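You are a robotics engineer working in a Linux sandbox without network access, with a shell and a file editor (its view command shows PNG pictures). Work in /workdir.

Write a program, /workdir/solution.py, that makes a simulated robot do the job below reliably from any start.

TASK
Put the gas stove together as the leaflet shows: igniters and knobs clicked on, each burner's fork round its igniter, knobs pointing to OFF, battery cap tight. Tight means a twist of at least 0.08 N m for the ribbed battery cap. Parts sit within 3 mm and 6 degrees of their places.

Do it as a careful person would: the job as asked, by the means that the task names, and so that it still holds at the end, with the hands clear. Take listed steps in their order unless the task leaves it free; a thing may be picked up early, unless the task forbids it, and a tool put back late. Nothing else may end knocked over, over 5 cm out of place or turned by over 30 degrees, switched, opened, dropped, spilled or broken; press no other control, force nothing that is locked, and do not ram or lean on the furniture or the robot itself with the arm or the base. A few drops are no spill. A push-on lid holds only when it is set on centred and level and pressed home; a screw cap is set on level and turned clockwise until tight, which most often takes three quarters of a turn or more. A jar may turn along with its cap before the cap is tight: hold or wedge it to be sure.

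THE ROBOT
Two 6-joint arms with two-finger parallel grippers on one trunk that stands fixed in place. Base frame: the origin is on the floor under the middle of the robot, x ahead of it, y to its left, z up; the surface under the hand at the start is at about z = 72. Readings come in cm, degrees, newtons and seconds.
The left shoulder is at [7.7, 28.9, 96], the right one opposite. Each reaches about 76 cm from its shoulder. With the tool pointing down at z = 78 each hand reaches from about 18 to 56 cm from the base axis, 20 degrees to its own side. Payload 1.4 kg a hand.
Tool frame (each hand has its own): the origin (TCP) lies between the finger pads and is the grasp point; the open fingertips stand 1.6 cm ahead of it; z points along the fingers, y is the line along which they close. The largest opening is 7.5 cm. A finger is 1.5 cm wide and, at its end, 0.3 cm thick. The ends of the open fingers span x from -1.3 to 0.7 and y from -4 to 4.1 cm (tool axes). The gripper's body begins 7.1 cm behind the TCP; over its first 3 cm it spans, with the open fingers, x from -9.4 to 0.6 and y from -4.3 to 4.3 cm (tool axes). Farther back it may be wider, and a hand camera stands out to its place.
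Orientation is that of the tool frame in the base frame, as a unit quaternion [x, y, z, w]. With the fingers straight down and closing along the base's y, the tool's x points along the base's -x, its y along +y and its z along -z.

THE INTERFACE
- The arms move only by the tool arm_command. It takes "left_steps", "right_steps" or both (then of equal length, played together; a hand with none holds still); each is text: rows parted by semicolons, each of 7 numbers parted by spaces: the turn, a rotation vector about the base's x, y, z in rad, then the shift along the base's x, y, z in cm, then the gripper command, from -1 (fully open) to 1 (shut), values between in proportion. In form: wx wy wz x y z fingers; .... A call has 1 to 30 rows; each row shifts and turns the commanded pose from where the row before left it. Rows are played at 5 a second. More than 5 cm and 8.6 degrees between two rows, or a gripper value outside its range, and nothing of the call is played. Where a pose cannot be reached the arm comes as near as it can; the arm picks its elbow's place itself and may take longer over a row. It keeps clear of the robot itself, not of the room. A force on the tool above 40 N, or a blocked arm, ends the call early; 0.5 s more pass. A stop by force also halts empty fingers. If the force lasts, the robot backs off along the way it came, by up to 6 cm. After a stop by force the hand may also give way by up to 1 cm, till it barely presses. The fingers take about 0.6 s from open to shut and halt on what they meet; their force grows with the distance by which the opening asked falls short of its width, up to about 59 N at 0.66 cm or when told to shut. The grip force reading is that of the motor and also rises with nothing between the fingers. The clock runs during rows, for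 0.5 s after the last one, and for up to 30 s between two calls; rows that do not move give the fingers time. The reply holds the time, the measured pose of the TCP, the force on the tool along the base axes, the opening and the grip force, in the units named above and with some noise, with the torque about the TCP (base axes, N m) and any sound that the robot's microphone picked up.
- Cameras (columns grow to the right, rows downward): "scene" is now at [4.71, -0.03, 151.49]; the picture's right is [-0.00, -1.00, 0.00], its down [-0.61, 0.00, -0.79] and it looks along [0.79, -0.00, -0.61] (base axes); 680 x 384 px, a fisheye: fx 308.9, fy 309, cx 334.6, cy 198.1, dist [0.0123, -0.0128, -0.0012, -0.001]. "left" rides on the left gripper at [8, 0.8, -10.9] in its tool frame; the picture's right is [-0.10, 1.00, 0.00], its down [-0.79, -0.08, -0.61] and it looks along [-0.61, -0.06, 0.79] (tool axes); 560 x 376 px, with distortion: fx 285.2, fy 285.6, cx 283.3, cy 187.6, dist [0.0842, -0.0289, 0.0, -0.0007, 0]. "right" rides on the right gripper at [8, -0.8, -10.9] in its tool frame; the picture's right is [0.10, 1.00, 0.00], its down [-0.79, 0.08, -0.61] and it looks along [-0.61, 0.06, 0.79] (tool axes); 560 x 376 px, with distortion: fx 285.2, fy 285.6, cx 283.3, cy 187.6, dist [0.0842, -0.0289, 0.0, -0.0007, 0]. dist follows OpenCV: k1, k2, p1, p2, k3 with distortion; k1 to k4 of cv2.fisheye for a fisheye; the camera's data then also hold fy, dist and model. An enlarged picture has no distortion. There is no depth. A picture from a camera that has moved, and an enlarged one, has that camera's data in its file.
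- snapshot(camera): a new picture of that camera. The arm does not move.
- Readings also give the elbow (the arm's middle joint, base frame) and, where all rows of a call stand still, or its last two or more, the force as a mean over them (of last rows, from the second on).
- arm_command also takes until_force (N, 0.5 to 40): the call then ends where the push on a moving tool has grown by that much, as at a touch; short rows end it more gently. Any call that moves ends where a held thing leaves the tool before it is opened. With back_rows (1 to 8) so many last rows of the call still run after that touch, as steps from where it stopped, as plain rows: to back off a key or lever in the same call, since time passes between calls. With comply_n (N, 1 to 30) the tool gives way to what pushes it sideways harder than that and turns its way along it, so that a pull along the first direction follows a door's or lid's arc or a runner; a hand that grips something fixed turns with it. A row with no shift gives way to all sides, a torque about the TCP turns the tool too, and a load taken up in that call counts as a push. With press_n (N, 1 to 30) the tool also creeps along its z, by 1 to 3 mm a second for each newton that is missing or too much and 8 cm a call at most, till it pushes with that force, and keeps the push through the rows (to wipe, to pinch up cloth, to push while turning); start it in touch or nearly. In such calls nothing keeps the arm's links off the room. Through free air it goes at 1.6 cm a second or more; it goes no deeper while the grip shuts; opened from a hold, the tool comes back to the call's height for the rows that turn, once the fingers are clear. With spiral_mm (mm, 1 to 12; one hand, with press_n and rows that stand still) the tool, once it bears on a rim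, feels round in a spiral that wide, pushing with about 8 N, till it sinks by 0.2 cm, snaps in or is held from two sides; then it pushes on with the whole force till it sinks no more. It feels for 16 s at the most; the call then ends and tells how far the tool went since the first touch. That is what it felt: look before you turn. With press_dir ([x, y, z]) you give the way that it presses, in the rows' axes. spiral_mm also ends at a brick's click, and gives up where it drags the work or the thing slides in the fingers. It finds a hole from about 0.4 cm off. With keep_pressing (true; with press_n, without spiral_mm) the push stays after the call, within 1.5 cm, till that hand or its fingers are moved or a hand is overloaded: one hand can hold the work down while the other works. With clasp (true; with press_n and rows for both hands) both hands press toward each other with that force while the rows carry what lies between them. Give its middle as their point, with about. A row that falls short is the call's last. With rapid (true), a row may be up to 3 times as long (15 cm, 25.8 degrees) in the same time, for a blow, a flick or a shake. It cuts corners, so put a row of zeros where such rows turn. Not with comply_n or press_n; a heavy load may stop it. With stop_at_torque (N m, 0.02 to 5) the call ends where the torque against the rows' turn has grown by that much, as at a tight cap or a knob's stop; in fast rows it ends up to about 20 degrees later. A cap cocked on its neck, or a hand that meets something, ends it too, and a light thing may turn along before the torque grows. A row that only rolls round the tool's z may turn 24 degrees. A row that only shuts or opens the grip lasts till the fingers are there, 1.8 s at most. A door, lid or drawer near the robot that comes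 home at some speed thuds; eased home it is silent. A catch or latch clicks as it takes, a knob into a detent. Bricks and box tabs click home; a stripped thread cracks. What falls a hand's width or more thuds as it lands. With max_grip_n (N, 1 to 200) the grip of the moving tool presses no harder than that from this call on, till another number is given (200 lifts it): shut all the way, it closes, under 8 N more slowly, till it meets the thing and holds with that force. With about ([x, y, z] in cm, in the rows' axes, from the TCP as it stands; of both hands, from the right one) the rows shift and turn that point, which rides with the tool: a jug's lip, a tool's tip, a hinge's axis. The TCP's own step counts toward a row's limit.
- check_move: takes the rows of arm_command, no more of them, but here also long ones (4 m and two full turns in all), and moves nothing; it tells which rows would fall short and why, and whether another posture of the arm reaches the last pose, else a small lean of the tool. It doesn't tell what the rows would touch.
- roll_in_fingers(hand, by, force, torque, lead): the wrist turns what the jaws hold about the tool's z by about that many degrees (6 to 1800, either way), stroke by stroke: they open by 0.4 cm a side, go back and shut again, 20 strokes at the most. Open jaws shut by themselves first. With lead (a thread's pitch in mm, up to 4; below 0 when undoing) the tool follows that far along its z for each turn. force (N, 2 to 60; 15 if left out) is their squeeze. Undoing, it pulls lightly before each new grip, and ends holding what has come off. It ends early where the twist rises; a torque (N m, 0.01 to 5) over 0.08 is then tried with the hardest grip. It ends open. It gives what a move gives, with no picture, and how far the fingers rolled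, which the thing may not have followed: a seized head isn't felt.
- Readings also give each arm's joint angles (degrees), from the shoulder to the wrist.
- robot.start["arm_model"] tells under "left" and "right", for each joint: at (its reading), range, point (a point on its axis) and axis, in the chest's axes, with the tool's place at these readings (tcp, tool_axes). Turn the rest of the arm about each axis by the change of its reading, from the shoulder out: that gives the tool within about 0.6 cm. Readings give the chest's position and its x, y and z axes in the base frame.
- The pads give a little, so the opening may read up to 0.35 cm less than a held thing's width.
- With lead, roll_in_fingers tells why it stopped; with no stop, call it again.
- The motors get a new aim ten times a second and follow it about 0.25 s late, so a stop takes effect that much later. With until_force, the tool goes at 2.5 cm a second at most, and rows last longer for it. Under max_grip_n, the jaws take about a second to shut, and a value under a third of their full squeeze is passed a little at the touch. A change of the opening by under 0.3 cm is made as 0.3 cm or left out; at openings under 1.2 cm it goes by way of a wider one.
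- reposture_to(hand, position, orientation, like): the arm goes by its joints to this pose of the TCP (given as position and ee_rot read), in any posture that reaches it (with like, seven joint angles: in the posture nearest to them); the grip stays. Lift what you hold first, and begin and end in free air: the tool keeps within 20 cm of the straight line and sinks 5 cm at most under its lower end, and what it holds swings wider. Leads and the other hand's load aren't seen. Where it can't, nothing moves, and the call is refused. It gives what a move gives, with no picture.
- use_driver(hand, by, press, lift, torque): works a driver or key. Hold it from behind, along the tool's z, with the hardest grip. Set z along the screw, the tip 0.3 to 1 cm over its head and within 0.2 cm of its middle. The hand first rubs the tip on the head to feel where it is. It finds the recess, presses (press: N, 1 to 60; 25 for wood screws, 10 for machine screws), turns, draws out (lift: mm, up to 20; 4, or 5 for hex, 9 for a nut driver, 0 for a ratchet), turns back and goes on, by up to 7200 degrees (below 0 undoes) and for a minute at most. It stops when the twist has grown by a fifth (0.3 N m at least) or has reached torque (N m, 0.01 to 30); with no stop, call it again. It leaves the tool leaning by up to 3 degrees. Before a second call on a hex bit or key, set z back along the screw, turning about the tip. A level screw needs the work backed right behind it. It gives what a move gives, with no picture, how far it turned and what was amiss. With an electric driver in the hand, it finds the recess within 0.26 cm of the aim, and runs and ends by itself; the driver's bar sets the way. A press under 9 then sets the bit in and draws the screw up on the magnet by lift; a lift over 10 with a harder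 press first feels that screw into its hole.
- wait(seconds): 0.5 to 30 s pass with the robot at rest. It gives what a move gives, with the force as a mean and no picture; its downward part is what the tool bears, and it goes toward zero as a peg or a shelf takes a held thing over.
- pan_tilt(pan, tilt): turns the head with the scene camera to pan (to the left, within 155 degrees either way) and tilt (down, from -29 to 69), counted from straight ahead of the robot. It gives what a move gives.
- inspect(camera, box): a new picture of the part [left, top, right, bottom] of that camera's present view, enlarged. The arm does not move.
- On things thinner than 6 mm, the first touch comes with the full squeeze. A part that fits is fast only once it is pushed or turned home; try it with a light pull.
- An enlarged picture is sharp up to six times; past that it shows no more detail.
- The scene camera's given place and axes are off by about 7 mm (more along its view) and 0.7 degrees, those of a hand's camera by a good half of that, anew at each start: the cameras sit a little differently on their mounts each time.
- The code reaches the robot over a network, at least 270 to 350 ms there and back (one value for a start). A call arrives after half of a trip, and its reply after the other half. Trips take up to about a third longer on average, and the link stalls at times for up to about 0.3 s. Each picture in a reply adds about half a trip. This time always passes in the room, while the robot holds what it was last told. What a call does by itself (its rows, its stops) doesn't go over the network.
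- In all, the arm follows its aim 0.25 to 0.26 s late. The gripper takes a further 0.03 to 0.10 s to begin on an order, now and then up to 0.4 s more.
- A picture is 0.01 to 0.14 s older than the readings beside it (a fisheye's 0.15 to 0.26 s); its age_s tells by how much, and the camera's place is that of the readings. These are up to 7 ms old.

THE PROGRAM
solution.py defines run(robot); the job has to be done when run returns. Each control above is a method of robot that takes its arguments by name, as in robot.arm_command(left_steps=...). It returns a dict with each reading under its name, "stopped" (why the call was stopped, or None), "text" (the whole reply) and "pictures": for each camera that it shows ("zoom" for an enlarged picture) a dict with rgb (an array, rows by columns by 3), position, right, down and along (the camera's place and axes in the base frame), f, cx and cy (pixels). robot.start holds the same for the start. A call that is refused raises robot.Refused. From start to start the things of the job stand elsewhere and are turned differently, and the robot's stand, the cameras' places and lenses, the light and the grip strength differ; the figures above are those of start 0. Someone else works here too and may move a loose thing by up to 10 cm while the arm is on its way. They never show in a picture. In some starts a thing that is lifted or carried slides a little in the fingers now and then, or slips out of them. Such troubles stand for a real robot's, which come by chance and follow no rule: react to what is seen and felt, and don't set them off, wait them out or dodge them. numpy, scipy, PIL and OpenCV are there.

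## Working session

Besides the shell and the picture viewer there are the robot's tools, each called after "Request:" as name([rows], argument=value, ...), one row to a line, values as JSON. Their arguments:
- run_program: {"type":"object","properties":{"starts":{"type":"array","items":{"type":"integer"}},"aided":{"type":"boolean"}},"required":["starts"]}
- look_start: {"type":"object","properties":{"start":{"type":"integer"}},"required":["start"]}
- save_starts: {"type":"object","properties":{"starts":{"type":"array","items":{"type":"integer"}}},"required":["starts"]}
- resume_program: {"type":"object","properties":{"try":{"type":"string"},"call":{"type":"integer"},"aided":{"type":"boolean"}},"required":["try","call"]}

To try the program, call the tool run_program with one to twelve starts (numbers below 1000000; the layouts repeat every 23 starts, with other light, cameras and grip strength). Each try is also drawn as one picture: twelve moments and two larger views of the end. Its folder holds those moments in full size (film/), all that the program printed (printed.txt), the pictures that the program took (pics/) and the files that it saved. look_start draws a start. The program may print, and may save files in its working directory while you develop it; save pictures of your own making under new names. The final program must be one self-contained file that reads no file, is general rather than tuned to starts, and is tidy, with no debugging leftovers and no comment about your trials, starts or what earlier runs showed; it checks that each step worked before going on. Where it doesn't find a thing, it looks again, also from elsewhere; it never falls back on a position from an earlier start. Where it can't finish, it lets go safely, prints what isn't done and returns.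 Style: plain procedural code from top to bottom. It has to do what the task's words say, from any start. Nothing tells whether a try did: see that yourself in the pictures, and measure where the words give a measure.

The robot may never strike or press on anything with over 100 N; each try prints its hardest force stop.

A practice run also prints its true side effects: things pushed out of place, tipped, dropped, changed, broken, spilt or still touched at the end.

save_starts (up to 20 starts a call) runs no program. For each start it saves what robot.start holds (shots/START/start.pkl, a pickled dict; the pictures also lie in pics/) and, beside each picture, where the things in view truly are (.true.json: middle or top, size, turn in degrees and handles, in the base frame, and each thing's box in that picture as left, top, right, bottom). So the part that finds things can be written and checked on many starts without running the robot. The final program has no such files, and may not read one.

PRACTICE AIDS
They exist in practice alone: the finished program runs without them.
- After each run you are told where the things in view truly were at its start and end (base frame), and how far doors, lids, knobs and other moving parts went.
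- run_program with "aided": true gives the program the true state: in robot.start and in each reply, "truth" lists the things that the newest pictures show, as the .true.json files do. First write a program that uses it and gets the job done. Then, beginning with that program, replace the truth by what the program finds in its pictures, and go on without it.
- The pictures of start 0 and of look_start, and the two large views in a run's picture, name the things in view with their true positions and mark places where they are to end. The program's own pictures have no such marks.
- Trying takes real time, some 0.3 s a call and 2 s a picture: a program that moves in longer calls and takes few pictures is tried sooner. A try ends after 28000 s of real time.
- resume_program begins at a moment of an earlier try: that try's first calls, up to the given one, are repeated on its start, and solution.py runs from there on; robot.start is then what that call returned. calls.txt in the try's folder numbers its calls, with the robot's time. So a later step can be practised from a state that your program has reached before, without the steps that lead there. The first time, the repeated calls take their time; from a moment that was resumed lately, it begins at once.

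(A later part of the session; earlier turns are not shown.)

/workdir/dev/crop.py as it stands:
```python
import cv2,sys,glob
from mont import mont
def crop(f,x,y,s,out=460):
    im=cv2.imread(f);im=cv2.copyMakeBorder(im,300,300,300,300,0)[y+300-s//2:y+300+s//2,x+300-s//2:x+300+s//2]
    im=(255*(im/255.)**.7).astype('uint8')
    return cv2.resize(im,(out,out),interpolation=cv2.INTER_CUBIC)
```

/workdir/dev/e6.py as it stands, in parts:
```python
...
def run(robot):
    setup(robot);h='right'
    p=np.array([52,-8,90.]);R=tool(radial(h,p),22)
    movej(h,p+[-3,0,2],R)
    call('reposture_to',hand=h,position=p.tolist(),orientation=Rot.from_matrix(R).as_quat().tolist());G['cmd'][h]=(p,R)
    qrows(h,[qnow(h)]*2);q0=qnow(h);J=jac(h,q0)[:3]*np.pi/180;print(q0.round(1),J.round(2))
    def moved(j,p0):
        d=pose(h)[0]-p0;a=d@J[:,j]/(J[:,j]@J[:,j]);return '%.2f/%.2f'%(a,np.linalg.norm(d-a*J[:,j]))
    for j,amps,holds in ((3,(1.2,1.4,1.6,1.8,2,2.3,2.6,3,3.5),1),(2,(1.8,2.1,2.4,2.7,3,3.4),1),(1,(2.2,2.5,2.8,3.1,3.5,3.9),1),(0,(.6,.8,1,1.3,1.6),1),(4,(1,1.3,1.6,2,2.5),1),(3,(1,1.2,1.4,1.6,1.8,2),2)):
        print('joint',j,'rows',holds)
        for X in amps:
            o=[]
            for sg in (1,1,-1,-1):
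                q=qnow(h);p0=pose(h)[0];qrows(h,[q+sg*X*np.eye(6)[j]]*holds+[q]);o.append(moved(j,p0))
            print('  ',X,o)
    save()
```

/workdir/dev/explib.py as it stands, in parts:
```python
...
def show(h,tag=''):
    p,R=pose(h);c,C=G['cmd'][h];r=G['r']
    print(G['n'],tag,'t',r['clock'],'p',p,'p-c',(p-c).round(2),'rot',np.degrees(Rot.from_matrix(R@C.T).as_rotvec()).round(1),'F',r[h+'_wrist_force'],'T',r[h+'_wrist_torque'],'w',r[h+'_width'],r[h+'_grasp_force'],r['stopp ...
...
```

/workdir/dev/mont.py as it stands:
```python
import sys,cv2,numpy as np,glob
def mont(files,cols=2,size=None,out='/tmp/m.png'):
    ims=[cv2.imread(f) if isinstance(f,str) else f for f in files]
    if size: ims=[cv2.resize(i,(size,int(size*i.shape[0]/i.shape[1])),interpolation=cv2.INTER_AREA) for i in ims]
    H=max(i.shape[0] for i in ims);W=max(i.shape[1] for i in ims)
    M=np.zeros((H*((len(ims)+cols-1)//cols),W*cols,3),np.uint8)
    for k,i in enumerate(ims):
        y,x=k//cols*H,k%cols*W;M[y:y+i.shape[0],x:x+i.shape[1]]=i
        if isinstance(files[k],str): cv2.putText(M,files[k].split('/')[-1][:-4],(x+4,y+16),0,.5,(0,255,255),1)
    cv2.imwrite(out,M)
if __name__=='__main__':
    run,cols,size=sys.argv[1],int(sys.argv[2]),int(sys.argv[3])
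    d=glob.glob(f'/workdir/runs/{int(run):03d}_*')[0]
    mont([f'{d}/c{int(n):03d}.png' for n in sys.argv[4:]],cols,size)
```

View /tmp/m.png

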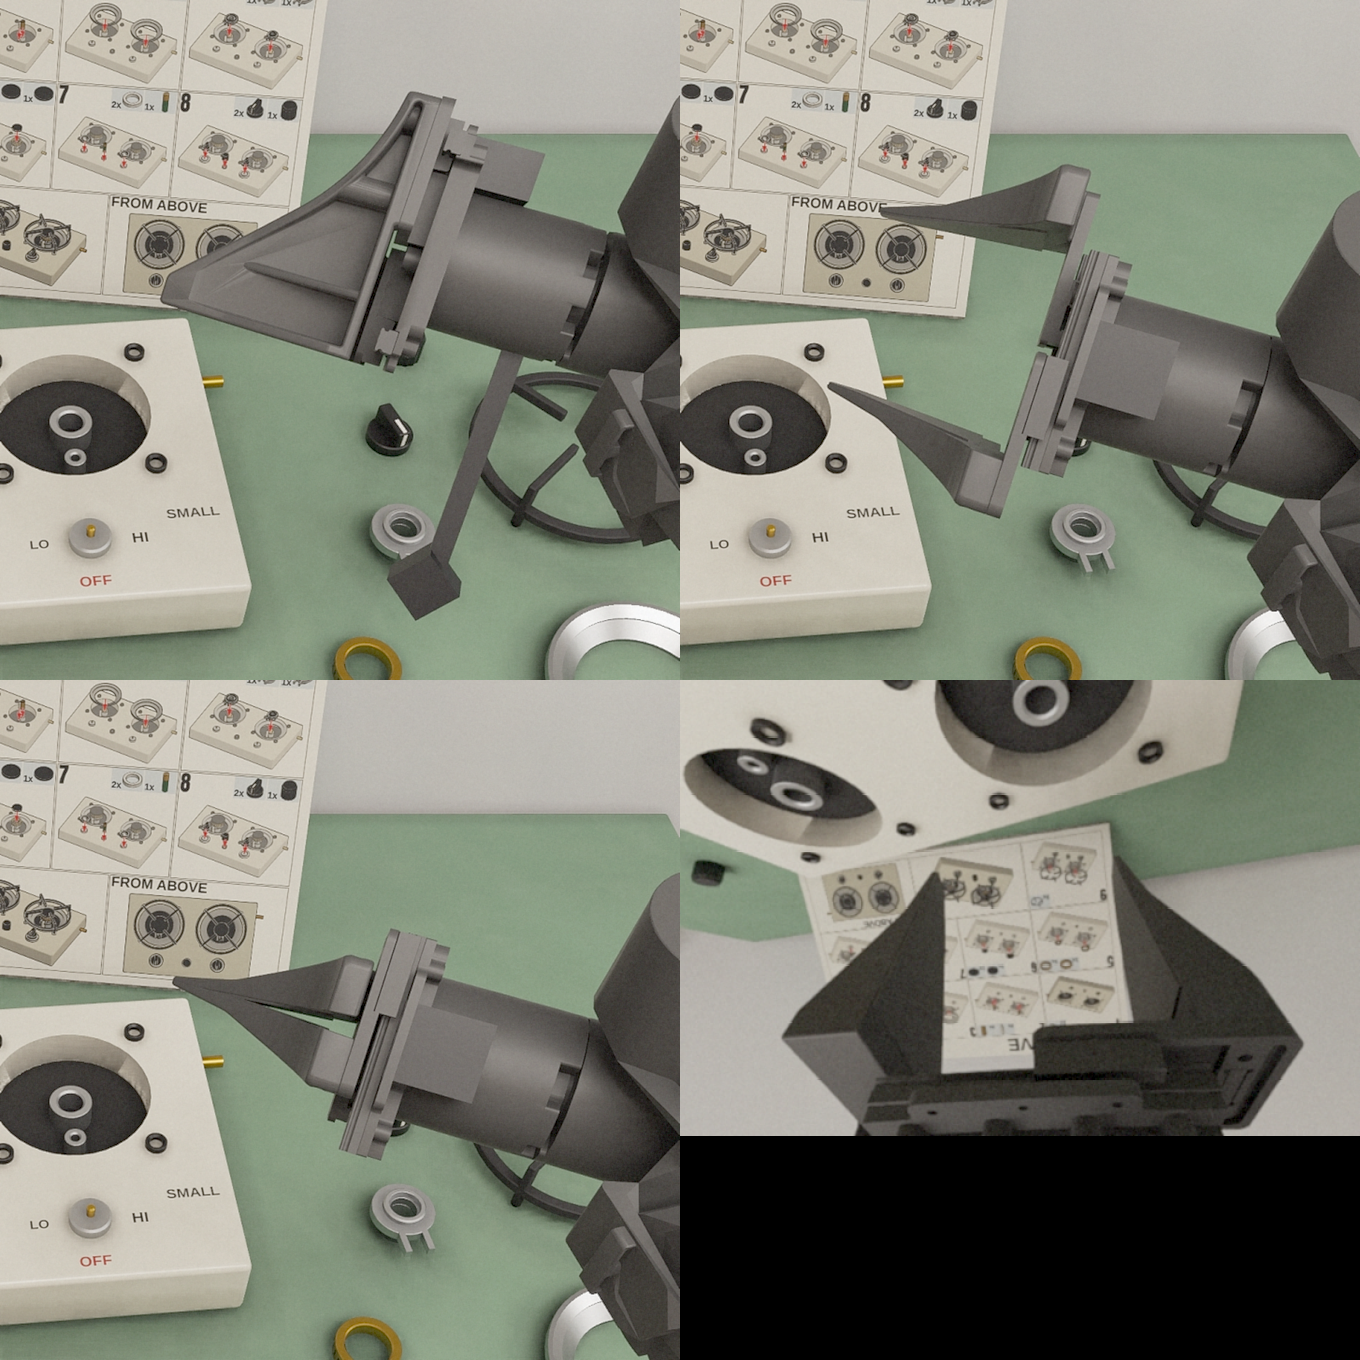

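```bash
cd /workdir/dev; python3 -c "
from crop import *
d='/workdir/runs/005_start0/c%03d.png'
mont([crop(d%54,160,300,150),crop(d%54,440,310,150),crop(d%7,195,285,110),crop(d%10,180,395,110),crop(d%13,210,305,110),crop(d%13,280,320,220)],3,440)"
```

```text
(no output)
```

View /tmp/m.png

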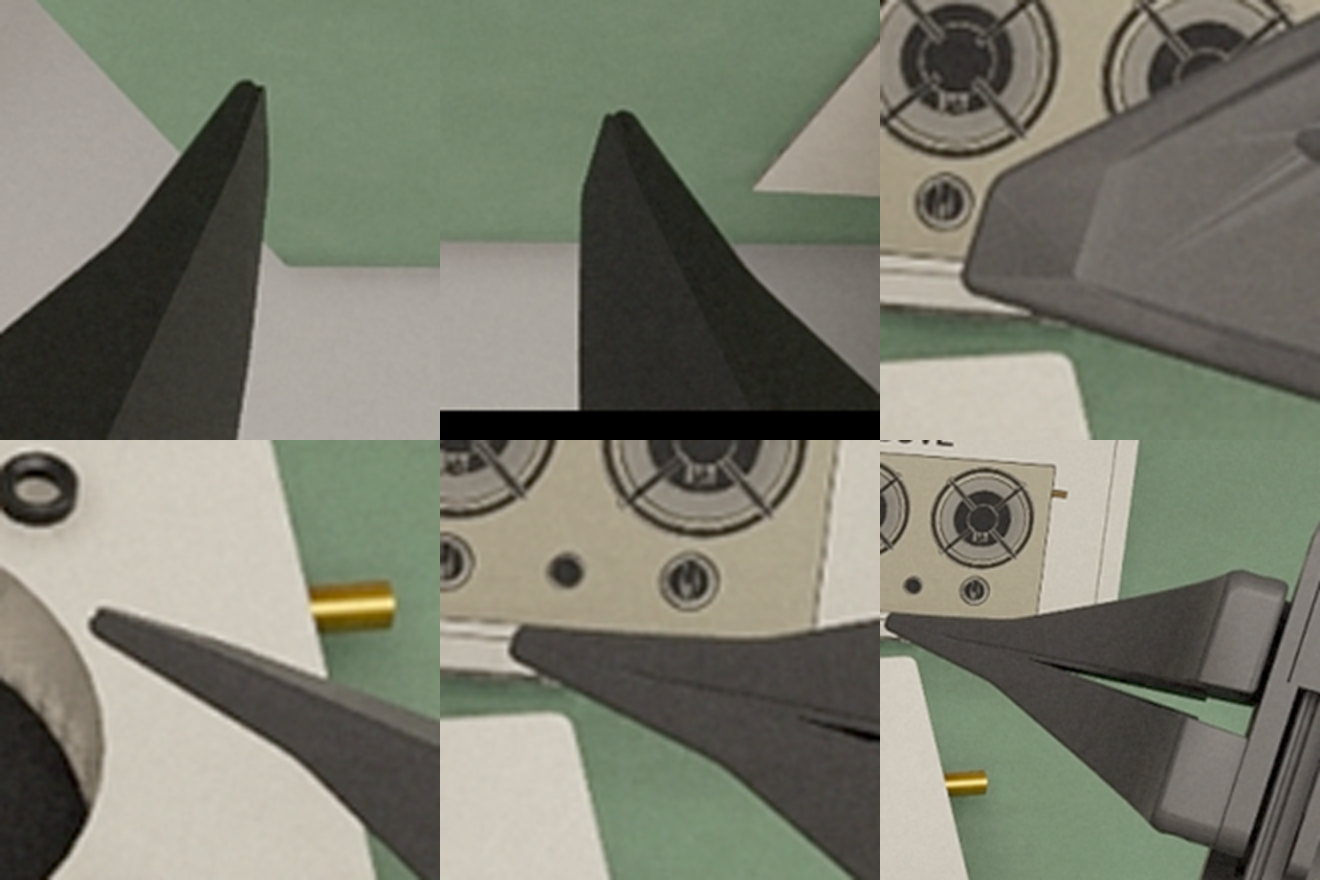

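```bash
mkdir -p /workdir/src; cd /workdir/src; cat > a_base.py <<'EOF'
"""Assemble the gas stove in the order of its leaflet. Lengths are in cm and angles in degrees."""
import cv2
import numpy as np
from scipy.spatial.transform import Rotation

UP = np.array([0., 0., 1.])
TABLE = 72.
SIDE = {'left': 1, 'right': -1}


# ---------------------------------------------------------------- frames

def turn(vector):
    return Rotation.from_rotvec(np.radians(vector)).as_matrix()


def turn_of(R):
    return np.degrees(Rotation.from_matrix(R).as_rotvec())


def frame(position=(0, 0, 0), R=np.eye(3)):
    T = np.eye(4)
    T[:3, :3], T[:3, 3] = R, position
    return T


def upright(position, yaw=0.):
    return frame(position, turn(UP * yaw))


def inverse(T):
    return frame(-T[:3, :3].T @ T[:3, 3], T[:3, :3].T)


def apply(T, points):
    return np.asarray(points, float) @ T[:3, :3].T + T[:3, 3]


def twist(x, pivot=np.zeros(3)):
    """The motion that turns by x[:3] about the pivot and shifts by x[3:]."""
    R = turn(x[:3])
    return frame(pivot - R @ pivot + x[3:], R)


def twist_of(T, pivot=np.zeros(3)):
    return np.r_[turn_of(T[:3, :3]), apply(T, pivot) - pivot]


def yaw_of(T):
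    return np.degrees(np.arctan2(T[1, 0], T[0, 0]))


def lean_of(T):
    return np.degrees(np.arccos(np.clip(T[2, 2], -1, 1)))


def wrap(angle, period=360):
    return (angle + period / 2) % period - period / 2


def length(vector):
    return np.linalg.norm(vector, axis=-1)


def spread(*deviations):
    return np.diag(np.square(np.array(deviations, float)))


EOF
cat > b_shape.py <<'EOF'
# ---------------------------------------------------------------- shapes

GRAIN = .02


def raster(polygon):
    """A polygon as a bitmap, slightly shrunk so that its own edges never hide behind it."""
    polygon = np.array(polygon, float)
    corner = polygon.min(0) - .2
    cells = np.round((polygon - corner) / GRAIN).astype(np.int32)
    bitmap = np.zeros(cells.max(0)[::-1] + 10, np.uint8)
    cv2.fillPoly(bitmap, [cells], 1)
    return corner, cv2.erode(bitmap, np.ones((5, 5))) > 0


def make_shape(colour, radius, height, profile=None, plates=(), rings=(), walls=(), lines=(), period=0, axes=((0, 0),)):
    """profile: (r, z) polygon turned about each of the axes; plates: ((a, z) polygon, half thickness, yaw, offset).
    rings (x, y, r, z), walls (x, y, r, z0, z1) and lines (start, end) are the edges that pictures show."""
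    step = np.clip(radius / 12, .12, .5)
    points, tangents = [], []
    for x, y, r, z in rings:
        a = np.linspace(0, 2 * np.pi, max(20, int(2 * np.pi * r / step)), endpoint=False)
        points.append(np.c_[x + r * np.cos(a), y + r * np.sin(a), z + 0 * a])
        tangents.append(np.c_[-np.sin(a), np.cos(a), 0 * a])
    for start, end in lines:
        along = np.subtract(end, start)
        count = max(2, int(length(along) / step))
        points.append(start + np.outer((np.arange(count) + .5) / count, along))
        tangents.append(np.tile(along / length(along), (count, 1)))
    return dict(colour=colour, radius=radius, height=height, period=period, walls=walls, axes=axes,
                points=np.vstack(points), tangents=np.vstack(tangents), profile=profile and raster(profile),
                plates=[(raster(polygon), half, turn(UP * yaw), offset) for polygon, half, yaw, offset in plates])


def lookup(bitmap, a, z):
    corner, cells = bitmap
    return cells[np.clip(((z - corner[1]) / GRAIN + .5).astype(int), 0, cells.shape[0] - 1),
                 np.clip(((a - corner[0]) / GRAIN + .5).astype(int), 0, cells.shape[1] - 1)]


def inside(shape, points):
    hit = (points[..., 2] > 0) & (points[..., 2] < shape['height']) & (length(points[..., :2]) < shape['radius'] + 2)
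    near = points[hit]
    solid = np.zeros(len(near), bool)
    for axis in shape['axes'] if shape['profile'] else ():
        solid |= lookup(shape['profile'], length(near[:, :2] - axis), near[:, 2])
    for bitmap, half, R, offset in shape['plates']:
        local = near @ R
        solid |= (np.abs(local[:, 1] - offset) < half - .04) & lookup(bitmap, local[:, 0], local[:, 2])
    hit[hit] = solid
    return hit


def blocked(shape, points, eye, sense=1):
    """Whether the shape lies between the points and the eye (sense 1) or behind the points (sense -1)."""
    rays = eye - points
    rays *= sense / length(rays)[:, None]
    steps = np.r_[np.arange(.12, 2, .1), np.arange(2, 17, .25)]
    return inside(shape, points[:, None] + steps[:, None] * rays[:, None]).any(1)


def edges(shape, eye):
    """Points and tangents of the edges that an eye sees, in the shape's frame."""
    points, tangents = [shape['points']], [shape['tangents']]
    for x, y, r, z0, z1 in shape['walls']:
        away = eye[:2] - (x, y)
        z = np.linspace(z0, z1, max(2, int((z1 - z0) / .12)) + 2)[1:-1]
        for sense in (1, -1):
            a = np.arctan2(away[1], away[0]) + sense * np.arccos(min(1, r / length(away)))
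            points.append(np.c_[x + r * np.cos(a) + 0 * z, y + r * np.sin(a) + 0 * z, z])
            tangents.append(np.tile(UP, (len(z), 1)))
    points, tangents = np.vstack(points), np.vstack(tangents)
    seen = ~blocked(shape, points, eye)
    if shape['colour'] == 'black':
        seen &= ~blocked(shape, points, eye, -1)
    return points[seen], tangents[seen]


EOF
cat > d_vision.py <<'EOF'
# ---------------------------------------------------------------- pictures

def read_picture(data):
    R = Rotation.from_matrix(np.column_stack([data['right'], data['down'], data['along']])).as_matrix()
    rgb = np.asarray(data['rgb'], np.float32)
    return dict(pose=frame(data['position'], R), focus=np.array([data['f'], data.get('fy', data['f'])]),
                middle=np.array([data['cx'], data['cy']]), dist=data.get('dist'), model=data.get('model'),
                rgb=cv2.GaussianBlur(rgb, (0, 0), .8), size=np.array(rgb.shape[1::-1]),
                hidden=np.zeros(rgb.shape[:2], np.uint8))


def lens(picture, points):
    """Pixels of points given in the camera's frame."""
    xy = points[..., :2] / np.maximum(points[..., 2:], 1e-2)
    r2, k = np.sum(xy * xy, -1, keepdims=True), picture['dist']
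    if picture['model'] == 'fisheye':
        r = np.sqrt(r2) + 1e-9
        t2 = np.arctan(r) ** 2
        xy = xy * np.sqrt(t2) * (1 + t2 * (k[0] + t2 * (k[1] + t2 * (k[2] + t2 * k[3])))) / r
    elif picture['model'] == 'radial':
        r2, p = np.minimum(r2, 2.2), np.array([k[3], k[2]])
        xy = xy * (1 + r2 * (k[0] + r2 * (k[1] + r2 * k[4])) + 2 * np.clip(xy @ p, -.01, .01)[..., None]) + r2 * p
    return xy * picture['focus'] + picture['middle']


def project(picture, points):
    return lens(picture, apply(inverse(picture['pose']), points))


def in_view(picture, pixels):
    cell = np.clip(pixels + .5, 0, picture['size'] - 1).astype(int)
    within = ((pixels > 3) & (pixels < picture['size'] - 4)).all(-1)
    return within & (picture['hidden'][cell[..., 1], cell[..., 0]] == 0)


def normals(picture, points, tangents):
    pixels = project(picture, points)
    along = project(picture, points + .01 * tangents) - pixels
    return pixels, along[:, ::-1] * (-1, 1) / (length(along)[:, None] + 1e-12)


def edge_maps(picture, blur):
    """How strongly each pixel lies on an edge, for eight directions of the edge's normal."""
    if 'edges' not in picture:
        gx, gy = (cv2.Sobel(picture['rgb'], cv2.CV_32F, *order) / 8 for order in ((1, 0), (0, 1)))
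        xx, xy, yy = (gx * gx).sum(2), (gx * gy).sum(2), (gy * gy).sum(2)
        strength, angle = np.sqrt(xx + yy), np.arctan2(2 * xy, xx - yy) / 2
        strength = strength / (strength + 10)
        picture['edges'] = [np.where(picture['hidden'], .06, strength * np.cos(angle - k * np.pi / 8) ** 8)
                            .astype(np.float32) for k in range(8)]
    grow = np.ones((2 * int(blur / 2 + .5) + 1,) * 2)
    return np.array([cv2.GaussianBlur(cv2.dilate(layer, grow), (0, 0), blur * .7) for layer in picture['edges']])


def find_edges(picture, pixels, across, reach):
    """Along each normal, the offset of the best edge within reach, and whether there is one."""
    offsets = np.arange(-reach - 1, reach + 1.01, .5)
    line = (pixels[:, None] + offsets[:, None] * across[:, None]).astype(np.float32)
    colours = cv2.remap(picture['rgb'], line[..., 0], line[..., 1], cv2.INTER_CUBIC, borderMode=cv2.BORDER_REPLICATE)
    slope = length(colours[:, 2:] - colours[:, :-2])
    before, here, after = slope[:, :-2], slope[:, 1:-1], slope[:, 2:]
    offsets = offsets[2:-2]
    merit = np.where((here > before) & (here >= after), here * np.exp(-.5 * (offsets / (.6 * reach)) ** 2), 0)
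    best = np.arange(len(pixels)), merit.argmax(1)
    fine = .25 * (before - after)[best] / np.minimum((before - 2 * here + after)[best], -1e-6)
    return offsets[best[1]] + np.clip(fine, -.5, .5), (merit[best] > 2.5) & in_view(picture, pixels)


def visible_edges(picture, shape, T, others):
    eye = picture['pose'][:3, 3]
    points, tangents = edges(shape, apply(inverse(T), eye))
    points, tangents = apply(T, points), tangents @ T[:3, :3].T
    seen = apply(inverse(picture['pose']), points)[:, 2] > 3
    for other, place in others:
        seen &= ~blocked(other, apply(inverse(place), points), apply(inverse(place), eye))
    return points[seen], tangents[seen]


def search_pose(picture, points, tangents, doubt, pivot):
    """The motion, drawn from the doubt and narrowed in rounds, that best lays the points on the picture's edges."""
    random = np.random.default_rng(0)
    pixels, across = normals(picture, points, tangents)
    keep = np.flatnonzero((np.abs(pixels - picture['size'] / 2) < picture['size'] * .6).all(1))
    if len(keep) < 12:
        return np.zeros(6)
    keep = random.permutation(keep)[:220]
    layer = np.round(np.arctan2(across[keep, 1], across[keep, 0]) / (np.pi / 8)).astype(int) % 8
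    root, weight, view = np.linalg.cholesky(doubt).T, np.linalg.inv(doubt), inverse(picture['pose'])
    tries, blur, scale = random.normal(size=(2000, 6)) @ root * 1.2, None, .4
    tries[0] = 0
    while True:
        moved = (points[keep] - pivot) @ turn(tries[:, :3]).transpose(0, 2, 1) + (pivot + tries[:, None, 3:])
        where = lens(picture, apply(view, moved))
        blur = np.clip(np.median(length(where - pixels[keep])) / 5, 2.5, 12) if blur is None else blur * .6
        cell = np.clip(where + .5, 0, picture['size'] - 1).astype(int)
        score = edge_maps(picture, blur)[layer, cell[..., 1], cell[..., 0]]
        score = np.where((np.abs(cell - where) < 1).all(-1), score, .06).mean(1)
        best = tries[np.argsort(.002 * np.sum(tries @ weight * tries, 1) - score)[:20]]
        if blur < 1.6:
            return best[0]
        tries = np.vstack([best, np.repeat(best, 45, 0) + random.normal(size=(900, 6)) @ root * scale])
        scale *= .5


def fit_pose(picture, shape, T, doubt, others=(), pivot=None, search=True):
    """Fit a shape's pose to the picture, from T with the given covariance of twists about the pivot.
    Gives the pose, the share of its edges that the picture confirms, and the information gained."""
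    pivot = apply(T, UP * shape['height'] / 2) if pivot is None else pivot
    x, weight, start = np.zeros(6), np.linalg.inv(doubt), T
    if search:
        x = search_pose(picture, *visible_edges(picture, shape, T, others), doubt, pivot)
    zoom = np.clip(picture['focus'][0] / 600, 1, 1.6)
    for reach in np.array([5, 3.5, 2.5, 2.5]) * zoom:
        T = twist(x, pivot) @ start
        if reach > 3 * zoom:
            points, tangents = visible_edges(picture, shape, T, others)
            points, tangents = apply(start @ inverse(T), points), tangents @ T[:3, :3] @ start[:3, :3].T
        if len(points) < 12:
            return start, 0., np.zeros((6, 6))
        pixels, across = normals(picture, apply(twist(x, pivot), points), tangents @ turn(x[:3]).T)
        offsets, found = find_edges(picture, pixels, across, reach)
        goal = pixels + offsets[:, None] * across
        for _ in range(3):
            misses = [np.sum((project(picture, apply(twist(x + dx, pivot), points)) - goal) * across, 1)[found]
                      for dx in np.vstack([np.zeros(6), 1e-3 * np.eye(6)])]
            slopes = (np.array(misses[1:]) - misses[0]) / 1e-3
            trust = 1 / (1 + (misses[0] / (.25 * reach)) ** 2) / zoom ** 2
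            information = slopes * trust @ slopes.T
            x = x - np.linalg.solve(information + weight, slopes @ (trust * misses[0]) + weight @ x)
    share = np.sum(np.abs(misses[0]) < .8 * zoom) / max(in_view(picture, pixels).sum(), 25)
    return twist(x, pivot) @ start, share, information


EOF
cat > ../dev/lib.py <<'EOF'
import glob,pickle,json,sys,time
def load(*names):
    g={}
    for f in sorted(glob.glob('/workdir/src/[a-y]_*.py')):
        if not names or f.split('/')[-1][0] in names: exec(compile(open(f).read(),f,'exec'),g)
    return g
import cv2,numpy as np
from mont import mont
_L={}
def rlog(run):
    if run not in _L:
        d=glob.glob(f'/workdir/runs/{run:03d}_*' if isinstance(run,int) else f'/workdir/runs/{run}')[0];_L[run]=(d,pickle.load(open(d+'/log.pkl','rb')))
    return _L[run]
def rawpic(run,n):
    d,L=rlog(run);c=dict(L[n-1][3]['cam']);c['rgb']=cv2.imread(f'{d}/c{n:03d}.png')[...,::-1].copy();c['state']=L[n-1][3]['state'];c['which']=L[n-1][2]['camera'];return c
def overlay(g,pic,items,k=2,box=None,gam=.75):
    im=(255*(np.clip(pic['rgb'][...,::-1],0,255)/255.)**gam).astype('uint8').copy();allp=[]
    for it in items:
        P=g['visible_edges'](pic,it[0],it[1],it[2] if len(it)>2 else ())[0];u=g['project'](pic,P);allp.append(u[g['in_view'](pic,u)])
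    u=np.vstack(allp) if allp else np.zeros((0,2));x0=y0=0
    if box and len(u):
        c=(u.min(0)+u.max(0))/2;s=int((u.max(0)-u.min(0)).max()*.6+8);x0,y0=int(c[0])-s,int(c[1])-s
        im=cv2.copyMakeBorder(im,900,900,900,900,0)[y0+900:y0+900+2*s,x0+900:x0+900+2*s];k=box/(2*s)
    im=cv2.resize(im,None,fx=k,fy=k,interpolation=cv2.INTER_CUBIC)
    for a in u: cv2.circle(im,tuple(((a-(x0,y0)+.5)*k-.5).round().astype(int).tolist()),1,(255,0,255),-1)
    return im
def dimfit(g,maker,par,free,views,prior={},reaches=(5,4,3,2.5,2.5),sig=.15):
    """views: [pic,T,doubt,others]; joint fit of dims and poses"""
    ap,tw,pr,inv=g['apply'],g['twist'],g['project'],g['inverse'];par0=dict(par);T0=[v[1] for v in views];nf=len(free);x=np.zeros(nf+6*len(views));x[:nf]=[par[k] for k in free]
    ob=g['blocked'];orr=g['raster']
    def alled(sh,eye):
        g['blocked']=lambda s,p,e,sense=1:np.zeros(len(p),bool);r=g['edges'](sh,eye);g['blocked']=ob;return r
    for reach in reaches:
        pp={**par,**dict(zip(free,x))};sh=maker(**pp);g['raster']=lambda p:None;shs=[maker(**{**pp,f:pp[f]+1e-6}) for f in free];g['raster']=orr;Js=[];rs=[]
        for k,(pic,_,doubt,oth) in enumerate(views):
            piv=ap(T0[k],[0,0,sh['height']/2]);xs=x[nf+6*k:nf+6*k+6];T=tw(xs,piv)@T0[k];eye=ap(inv(T),pic['pose'][:3,3]);P,D=alled(sh,eye)
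            V=ap(inv(T),g['visible_edges'](pic,sh,T,oth)[0]);vis=(np.abs(P[:,None]-V[None]).sum(2).min(1)<1e-6)
            uv,nv=g['normals'](pic,ap(T,P),D@T[:3,:3].T);z=np.clip(pic['focus'][0]/600,1,1.6);off,ok=g['find_edges'](pic,uv,nv,reach*z);ok&=vis
            J=np.zeros((ok.sum(),len(x)))
            for j,s in enumerate(shs):
                P2=alled(s,eye)[0]
                if len(P2)==len(P): J[:,j]=((pr(pic,ap(T,P2))-uv)*nv).sum(1)[ok]/1e-6
            for j in range(6): J[:,nf+6*k+j]=((pr(pic,ap(tw(xs+1e-4*np.eye(6)[j],piv)@T0[k],P))-uv)*nv).sum(1)[ok]/1e-4
            Js.append(J/z);rs.append(-off[ok]/z)
        J=np.vstack(Js);r0=np.concatenate(rs);dx=np.zeros(len(x));W=np.zeros((len(x),len(x)));m=np.zeros(len(x))
        for j,f in enumerate(free): m[j],s=prior.get(f,(par0[f],sig));W[j,j]=1/s**2
        for k,v in enumerate(views): W[nf+6*k:nf+6*k+6,nf+6*k:nf+6*k+6]=np.linalg.inv(v[2])
        for it in range(5):
            r=r0+J@dx;w=1/(1+(r/(reach*.25))**2);A=J.T@(J*w[:,None])+W;dx-=np.linalg.solve(A,J.T@(w*r)+W@(x+dx-m))
        x+=dx
    par.update({f:float(v) for f,v in zip(free,x)});sd=np.sqrt(np.diag(np.linalg.inv(A)));sh=maker(**par)
    for k,v in enumerate(views): v[1]=tw(x[nf+6*k:nf+6*k+6],ap(T0[k],[0,0,sh['height']/2]))@T0[k]
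    print('  rms',[round(float(np.median(np.abs(a))*1.48),2) if len(a) else None for a in rs][:14],' '.join('%s=%.3f(%.0f)'%(f,par[f],sd[j]*1000) for j,f in enumerate(free)))
    return x[nf:].reshape(-1,6)
EOF
cd ../dev; python3 -c "
from lib import *
import pickle
s=pickle.load(open('/workdir/shots/3/start.pkl','rb'))
print([k for k in s]);print({k:v for k,v in s['pictures']['left'].items() if k!='rgb'});print(s['left_position'],s['left_ee_rot'],s['left_width'])
d,L=rlog(5);print(L[17][1:3],L[17][3].keys(),L[17][3]['cam'])
ims=[]
for i in range(20):
    s=pickle.load(open(f'/workdir/shots/{i}/start.pkl','rb'));ims.append(s['pictures']['left' if i%2 else 'right']['rgb'][90:300,120:440,::-1])
mont(ims,5,270)"
```

```text
['stopped', 'text', 'clock', 'left_position', 'left_ee_rot', 'left_wrist_force', 'left_wrist_torque', 'left_width', 'left_grasp_force', 'left_joint angles', 'left_elbow', 'right_position', 'right_ee_rot', 'right_wrist_force', 'right_wrist_torque', 'right_width', 'right_grasp_force', 'right_joint angles', 'right_elbow', 'chest position', 'chest axes', 'head pan, tilt', 'pictures', 'arm_model']
{'position': array([ 22.26,  15.07, 107.23]), 'right': array([0.115 , 0.9934, 0.0039]), 'down': array([ 0.7818, -0.0929,  0.6166]), 'along': array([ 0.6128, -0.0679, -0.7873]), 'f': 285.2, 'cx': 283.3, 'cy': 187.6, 'fy': 285.6, 'dist': array([ 0.0842, -0.0289,  0.    , -0.0007,  0.    ]), 'model': 'radial', 'age_s': 0.026}
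[30.24, 14.17, 96.31] [0.009, 1.0, 0.002, 0.004] 7.5
('inspect', {'camera': 'right', 'box': [221, 0, 331, 110]}) dict_keys(['stopped', 'text', '3.57 times; it has an f, cx and cy of its own', 'cam', 'state']) {'position': array([ 36.99, -29.25,  96.67]), 'right': array([-0.1267,  0.9911, -0.0412]), 'down': array([0.369 , 0.0856, 0.9255]), 'along': array([ 0.9207,  0.102 , -0.3766]), 'f': 1017.9, 'cx': 305.5, 'cy': 649.4, 'age_s': 0.047}
```

View /tmp/m.png

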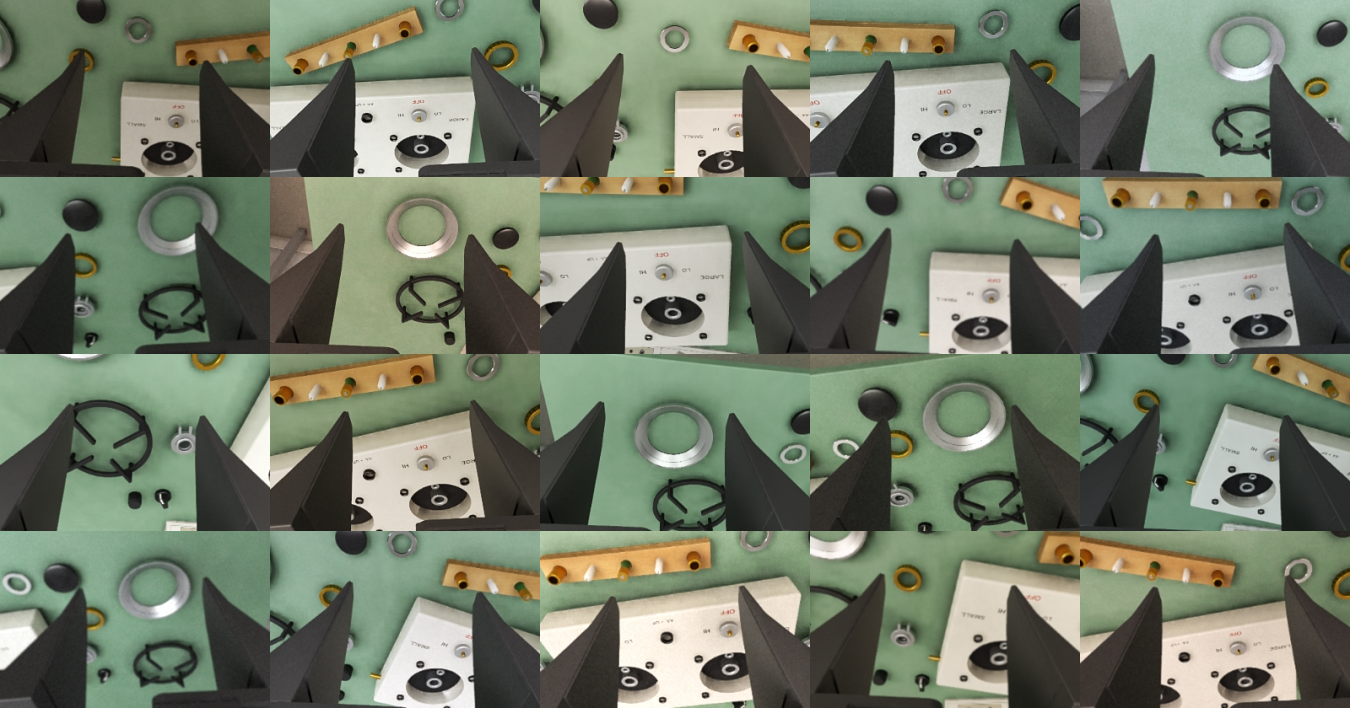

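```bash
cd /workdir/dev; cat > fingfit.py <<'EOF'
from lib import *
g=load('a','b','d');globals().update({k:v for k,v in g.items() if not k.startswith('__')})
def maker(xf,zt,xb,zb,x1,y1,t0,t1,zk,t2,w=3.75):
    L=[]
    for s in (1,-1):
        P=[(x1,s*(w+y1),-2.5),(xb,s*w,zb),(xf,s*w,zt),(xf,s*(w+t0),zt),(xf,s*(w+t1),zk),(xf,s*(w+t2),-3.)]
        L+=list(zip(P,P[1:]))
    return make_shape('grey',1,0,lines=L)
par=dict(xf=.35,zt=1.6,xb=-.7,zb=1.6,x1=-4.5,y1=.1,t0=.2,t1=.6,zk=-.6,t2=1.8)
views=[];tags=[]
for i in range(20):
    s=pickle.load(open(f'/workdir/shots/{i}/start.pkl','rb'))
    for h in SIDE:
        pic=read_picture(s['pictures'][h]);Tt=frame(s[h+'_position'],Rotation.from_quat(s[h+'_ee_rot']).as_matrix());pic['pose']=inverse(Tt)@pic['pose']
        C=spread(.4,.4,.4,.3,.3,.3);T,sh,_=fit_pose(pic,maker(**par),np.eye(4),C);views.append([pic,T,C,()]);tags.append(sh)
print(np.round(tags,2))
for it in range(3):
    m=np.mean([v[1][:3,3] for v in views],0);print('mean',m.round(2),np.std([v[1][:3,3] for v in views],0).round(2))
    dimfit(g,maker,par,['xb','zb','x1','y1','t0','t1','zk','t2'],views,sig=.5,reaches=(4,3,2.5))
    tags=[]
    for v in views: v[1],sh,_=fit_pose(v[0],maker(**par),np.eye(4),v[2]);tags.append(sh)
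print(np.round(tags,2));print(np.array([v[1][:3,3] for v in views]).round(2)[:12]);print(np.std([turn_of(v[1][:3,:3]) for v in views],0))
mont([overlay(g,v[0],[(maker(**par),v[1])],box=460) for v in views[:6]],3)
EOF
time python3 fingfit.py
```

```text
[0.51 0.55 0.52 0.48 0.52 0.52 0.49 0.56 0.52 0.58 0.55 0.56 0.53 0.51
 0.51 0.53 0.51 0.51 0.53 0.52 0.51 0.48 0.5  0.51 0.52 0.59 0.57 0.52
 0.52 0.48 0.51 0.53 0.52 0.51 0.54 0.53 0.57 0.51 0.52 0.55]
mean [ 0.13  0.04 -0.09] [0.32 0.27 0.32]
  rms [0.26, 0.2, 0.25, 0.25, 0.3, 0.2, 0.2, 0.23, 0.21, 0.24, 0.3, 0.24, 0.19, 0.18] xb=-0.953(14) zb=1.542(22) x1=-4.426(56) y1=0.166(13) t0=0.286(6) t1=0.775(8) zk=-1.037(21) t2=1.610(9)
mean [ 0.13  0.04 -0.05] [0.32 0.27 0.33]
  rms [0.23, 0.21, 0.23, 0.26, 0.25, 0.18, 0.21, 0.19, 0.21, 0.23, 0.25, 0.22, 0.18, 0.16] xb=-0.963(14) zb=1.522(23) x1=-4.442(57) y1=0.168(13) t0=0.289(6) t1=0.775(8) zk=-1.055(21) t2=1.596(9)
mean [ 0.13  0.04 -0.04] [0.32 0.27 0.33]
  rms [0.23, 0.19, 0.22, 0.26, 0.26, 0.17, 0.19, 0.22, 0.21, 0.25, 0.27, 0.19, 0.19, 0.16] xb=-0.966(14) zb=1.521(23) x1=-4.448(57) y1=0.167(13) t0=0.289(6) t1=0.772(8) zk=-1.063(21) t2=1.586(9)
[0.95 0.96 0.93 0.96 0.95 0.97 0.95 0.99 0.97 0.97 0.96 0.97 0.96 0.94
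 0.97 0.97 0.97 0.99 0.99 0.99 0.95 0.97 0.99 0.98 0.96 0.97 0.93 0.98
 0.95 0.97 0.98 1.   0.96 0.98 0.98 0.98 0.96 0.96 0.97 1.  ]
[[ 0.02 -0.07  0.38]
 [-0.23  0.4   0.46]
 [-0.05  0.25  0.48]
 [ 0.56 -0.07 -0.22]
 [-0.45 -0.13  0.37]
 [-0.02  0.41 -0.2 ]
 [-0.26  0.1   0.4 ]
 [ 0.03  0.63 -0.2 ]
 [ 0.08 -0.03 -0.48]
 [-0.48 -0.21  0.33]
 [ 0.44 -0.24  0.04]
 [ 0.55 -0.56  0.16]]
[0.16600497 0.16613516 0.14856636]
real	0m22.837s
user	0m23.408s
sys	0m0.709s
```

View /tmp/m.png

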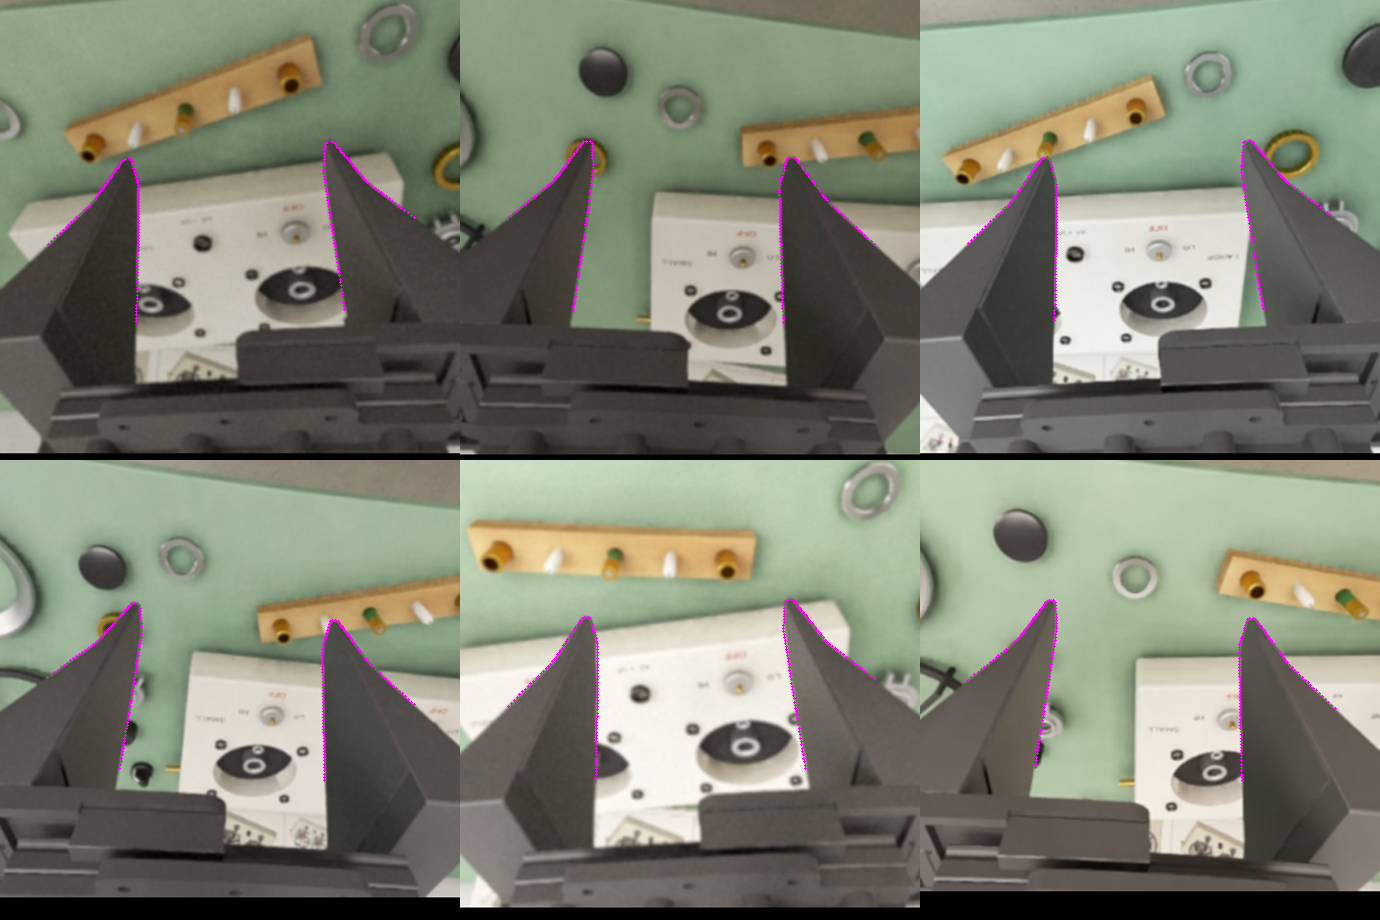

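```bash
cd /workdir/src; python3 - <<'EOF'
s=open('b_shape.py').read()
a=s.index('def make_shape');b=s.index('def lookup')
s=s[:a]+'''def make_shape(colour, radius, height, profile=None, plates=(), rings=(), walls=(), lines=(), period=0, axes=((0, 0),)):
    """profile: (r, z) polygon turned about each of the axes; plates: ((a, z) polygon, half thickness, yaw, offset).
    rings (x, y, r, z, side), walls (x, y, r, z0, z1) and lines (start, end, side) are the edges that pictures show.
    A side of 1 or -1 keeps an edge only where it faces toward or away from the eye."""
    step = np.clip(radius / 14, .12, .5)
    points, tangents, sides = [], [], []
    for x, y, r, z, side in rings:
        a = np.linspace(0, 2 * np.pi, max(20, int(2 * np.pi * r / step)), endpoint=False)
        points.append(np.c_[x + r * np.cos(a), y + r * np.sin(a), z + 0 * a])
        tangents.append(np.c_[-np.sin(a), np.cos(a), 0 * a])
        sides += [side] * len(a)
    for start, end, side in lines:
        along = np.subtract(end, start)
        count = max(2, int(length(along) / step))
        points.append(start + np.outer((np.arange(count) + .5) / count, along))
        tangents.append(np.tile(along / length(along), (count, 1)))
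        sides += [side] * count
    return dict(colour=colour, radius=radius, height=height, period=period, walls=walls, axes=axes,
                points=np.vstack(points), tangents=np.vstack(tangents), sides=np.array(sides),
                profile=profile and raster(profile),
                plates=[(raster(polygon), half, turn(UP * yaw), offset) for polygon, half, yaw, offset in plates])


'''+s[b:]
s=s.replace('''    points, tangents = [shape['points']], [shape['tangents']]
''','''    away = (eye - shape['points'])[:, :2]
    facing = np.sum(np.cross(shape['tangents'], UP)[:, :2] * away, 1) / length(away)
    keep = (shape['sides'] == 0) | (shape['sides'] * facing > .15)
    points, tangents = [shape['points'][keep]], [shape['tangents'][keep]]
''')
open('b_shape.py','w').write(s)
EOF
cd ../dev; cat > makers.py <<'EOF'
from lib import *
g=load('a','b','d');globals().update({k:v for k,v in g.items() if not k.startswith('__')})
def R_(*a): return [(0,0,*x) for x in a]
def stove(H=6.,W=20.38,D=13.,bu=10.,bv=3.72,rw=5.97,fo=5.55,fr=.785,fh=.445,mz=4.96,mr=1.61,mi=.95,iz=4.57,iL=3.77,iS=3.17,ir=.805,ii=.34,ku=10.,kv=-8.085,kr=1.44,kh=.75,sr=.3,br=1.035,bh=.74,fz=3.):
    rings,walls=[(0,kv,br,H,1),(0,kv,br,H+bh,-1)],[(0,kv,br,H+.1,H+bh-.1)]
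    for u,ig in ((-bu,iL),(bu,iS)):
        rings+=[(u,bv,rw,H,0),(u,bv,rw,fz,-1),(u,bv,mr,mz,0),(u,bv,mi,mz-.15,0),(u,bv-ig,ir,iz,0),(u,bv-ig,ii,iz-.1,0),(u*ku/bu,kv,kr,H+kh,-1)]
        walls+=[(u*ku/bu,kv,sr,H+.9,H+1.7)]
        for a in (-fo,fo):
            for b in (-fo,fo): rings+=[(u+a,bv+b,fr,H,1),(u+a,bv+b,fr,H+fh,-1)];walls+=[(u+a,bv+b,fr,H+.05,H+fh-.05)]
    z=H-.1;lines=[((W,-12,z),(W,12,z),-1),((19,D,z),(-19,D,z),-1),((-W,12,z),(-W,-12,z),-1)]
    return make_shape('cream',24,6.,[(0,0),(9.2,0),(9.2,6),(rw,6),(rw,3),(mr,3),(mr,mz),(1.1,mz),(1.1,3),(0,3)],[([(-W,0),(W,0),(W,6),(-W,6)],5,0,-8)],rings,walls,lines,360,((-bu,bv),(bu,bv)))
def flame(r,ri,h=1.3):
    return make_shape('brass',2.8,h,[(ri,0),(r,0),(r,h),(ri,h)],rings=R_((r,h,0),(ri,h,0),(r,0,1),(ri,0,-1)),walls=R_((r,0,h)))
def cap(r,z0,z1):
    return make_shape('black',2.8,1.5,[(0,0),(r-.9,0),(r-.9,z0),(r,z0),(r,z1),(0,1.5)],rings=R_((r,z1,0),(r,z0,0)),walls=R_((r,z0,z1)))
def bezel(r,ri,h=.8):
    return make_shape('grey',2.3,h,[(ri,0),(r,0),(r,h),(ri,h)],rings=R_((r,h,0),(ri,h,0)))
def drip(r,rc,ri,h,zi):
    return make_shape('grey',6.8,1.8,[(ri,0),(ri+.5,0),(r-.5,h-.15),(r,h-.15),(r,h),(rc,h),(ri,zi)],rings=R_((r,h,0),(rc,h,0),(ri,zi,0)))
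def head(r,z1,rc,zc,rci,rb,fl,fi,fo,zt=2.8,z0=1.3):
    L=[]
    for s in (1,-1):
        P=[(s*fi,-r+.1,z1),(s*fi,-fl,z1),(s*fo,-fl,z1),(s*fo,-r+.3,z1)];L+=[(a,b,0) for a,b in zip(P,P[1:])]
    return make_shape('grey',3,2.8,[(rb,0),(1.5,0),(1.5,z0),(r,z0),(r,z1),(rc,z1),(rc,zc),(rc-.15,zt),(rci,zt),(rci,z1),(rb,z1)],[([(r-.3,z0),(fl,z0),(fl,z1),(r-.3,z1)],(fo-fi)/2,-90,s*(fo+fi)/2) for s in (1,-1)],R_((r,z1,0),(rc,z1,1),(rci,zt,0),(rb,z1,0)),lines=L,period=360)
def knob(r,hb,fl,ft,sw,sl,z1,z2,h=2.6):
    L=[]
    P=[(-fl,hb),(-fl,h),(fl,h),(fl,hb)]
    for s in (1,-1):
        L+=[((s*ft,a[0],a[1]),(s*ft,b[0],b[1]),0) for a,b in zip(P,P[1:])]+[((-ft,s*fl,h),(ft,s*fl,h),0)]
    return make_shape('black',1.8,2.6,[(0,0),(r,0),(r,hb),(0,hb)],[([(-fl,.5),(-fl,h),(fl,h),(fl,.5)],ft,90,0)],R_((r,0,0),(r,hb,0)),R_((r,0,hb)),L,period=180)
def bcap(r,rt,z1,h=2.6):
    return make_shape('black',1.4,2.6,[(0,0),(r,0),(r,z1),(rt,h),(0,h)],rings=R_((r,0,0),(r,z1,0),(rt,h,0)),walls=R_((r,0,z1)))
def tube(r,ri,h=4.):
    return make_shape('brass',.9,h,[(ri,0),(r,0),(r,h),(ri,h)],rings=R_((r,h,-1),(ri,h,0),(r,0,1)),walls=R_((r,0,h)))
def battery(r,zc,h):
    return make_shape('brass',.7,5,[(0,0),(r,0),(r,h),(0,h)],rings=R_((r,h,0),(r,zc,1),(r,0,1)),walls=R_((r,0,h)))
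def survey_pics(s):
    run=f'011_start{s}';d,L=rlog(run);T=[t for t in L[3][3]['truth'] if 'gas stove' in t['name']][0];yaw=T['yaw']
    S=upright(np.array([*T['centre'][:2],72])+turn(UP*yaw)@[-1.15,0,0],yaw);ps=[read_picture(rawpic(run,n)) for n in (5,6,7)]
    return ps,S,L
EOF
cat > t1.py <<'EOF'
from makers import *
out={};ims=[];views=[]
for s in (0,1,2,3,4,5,6,7,8,10):
    ps,S,L=survey_pics(s);t=time.time();C=spread(.8,.8,.8,1.2,1.2,1);T,sh,_=fit_pose(ps[1],stove(),S,C);print(s,round(sh,2),twist_of(T@inverse(S),S[:3,3]).round(2),round(time.time()-t,2))
    E=S@inverse(T);out[s]=E;views.append([ps[1],T,C,()])
    if s in (1,10): ims.append(overlay(g,ps[1],[(stove(),T)],k=1))
pickle.dump(out,open('/tmp/E.pkl','wb'));mont(ims,2)
import inspect;par={k:v.default for k,v in inspect.signature(stove).parameters.items()}
dimfit(g,stove,par,[k for k in par if k not in('H','bu')],views,reaches=(3,2.5,2.5))
EOF
python3 t1.py
```

```text
0 0.99 [-0.01 -0.4  -0.03  0.27  0.29  0.91] 0.43
1 1.0 [ 0.28 -0.   -0.14  0.23  0.37 -0.63] 0.39
2 1.0 [-0.29  0.03  0.06  0.3  -0.55 -0.09] 0.41
3 1.0 [-0.45  0.07  0.09 -1.01 -0.18  0.45] 0.4
4 0.99 [-0.38  0.34  0.11 -0.49  0.18 -0.23] 0.37
5 0.99 [-0.3   0.4   0.12 -0.49 -0.33  0.23] 0.39
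6 0.99 [-0.5  -0.13  0.31  0.2  -0.5   1.06] 0.39
7 1.0 [-0.34  0.08 -0.1  -0.69 -0.39  0.33] 0.4
8 1.0 [ 0.29  0.03  0.2  -1.17  0.89  1.59] 0.4
10 0.99 [ 0.48 -0.66 -0.29  0.44 -0.09  1.83] 0.4
  rms [0.07, 0.08, 0.1, 0.1, 0.11, 0.1, 0.13, 0.09, 0.08, 0.15] W=20.394(8) D=13.000(86) bv=3.724(85) rw=5.966(5) fo=5.550(5) fr=0.776(5) fh=0.458(16) mz=4.954(13) mr=1.615(9) mi=0.957(9) iz=4.560(33) iL=3.760(28) iS=3.167(28) ir=0.809(8) ii=0.340(8) ku=9.997(10) kv=-8.088(86) kr=1.458(29) kh=0.703(61) sr=0.298(9) br=1.033(12) bh=0.742(52) fz=2.986(15)
```

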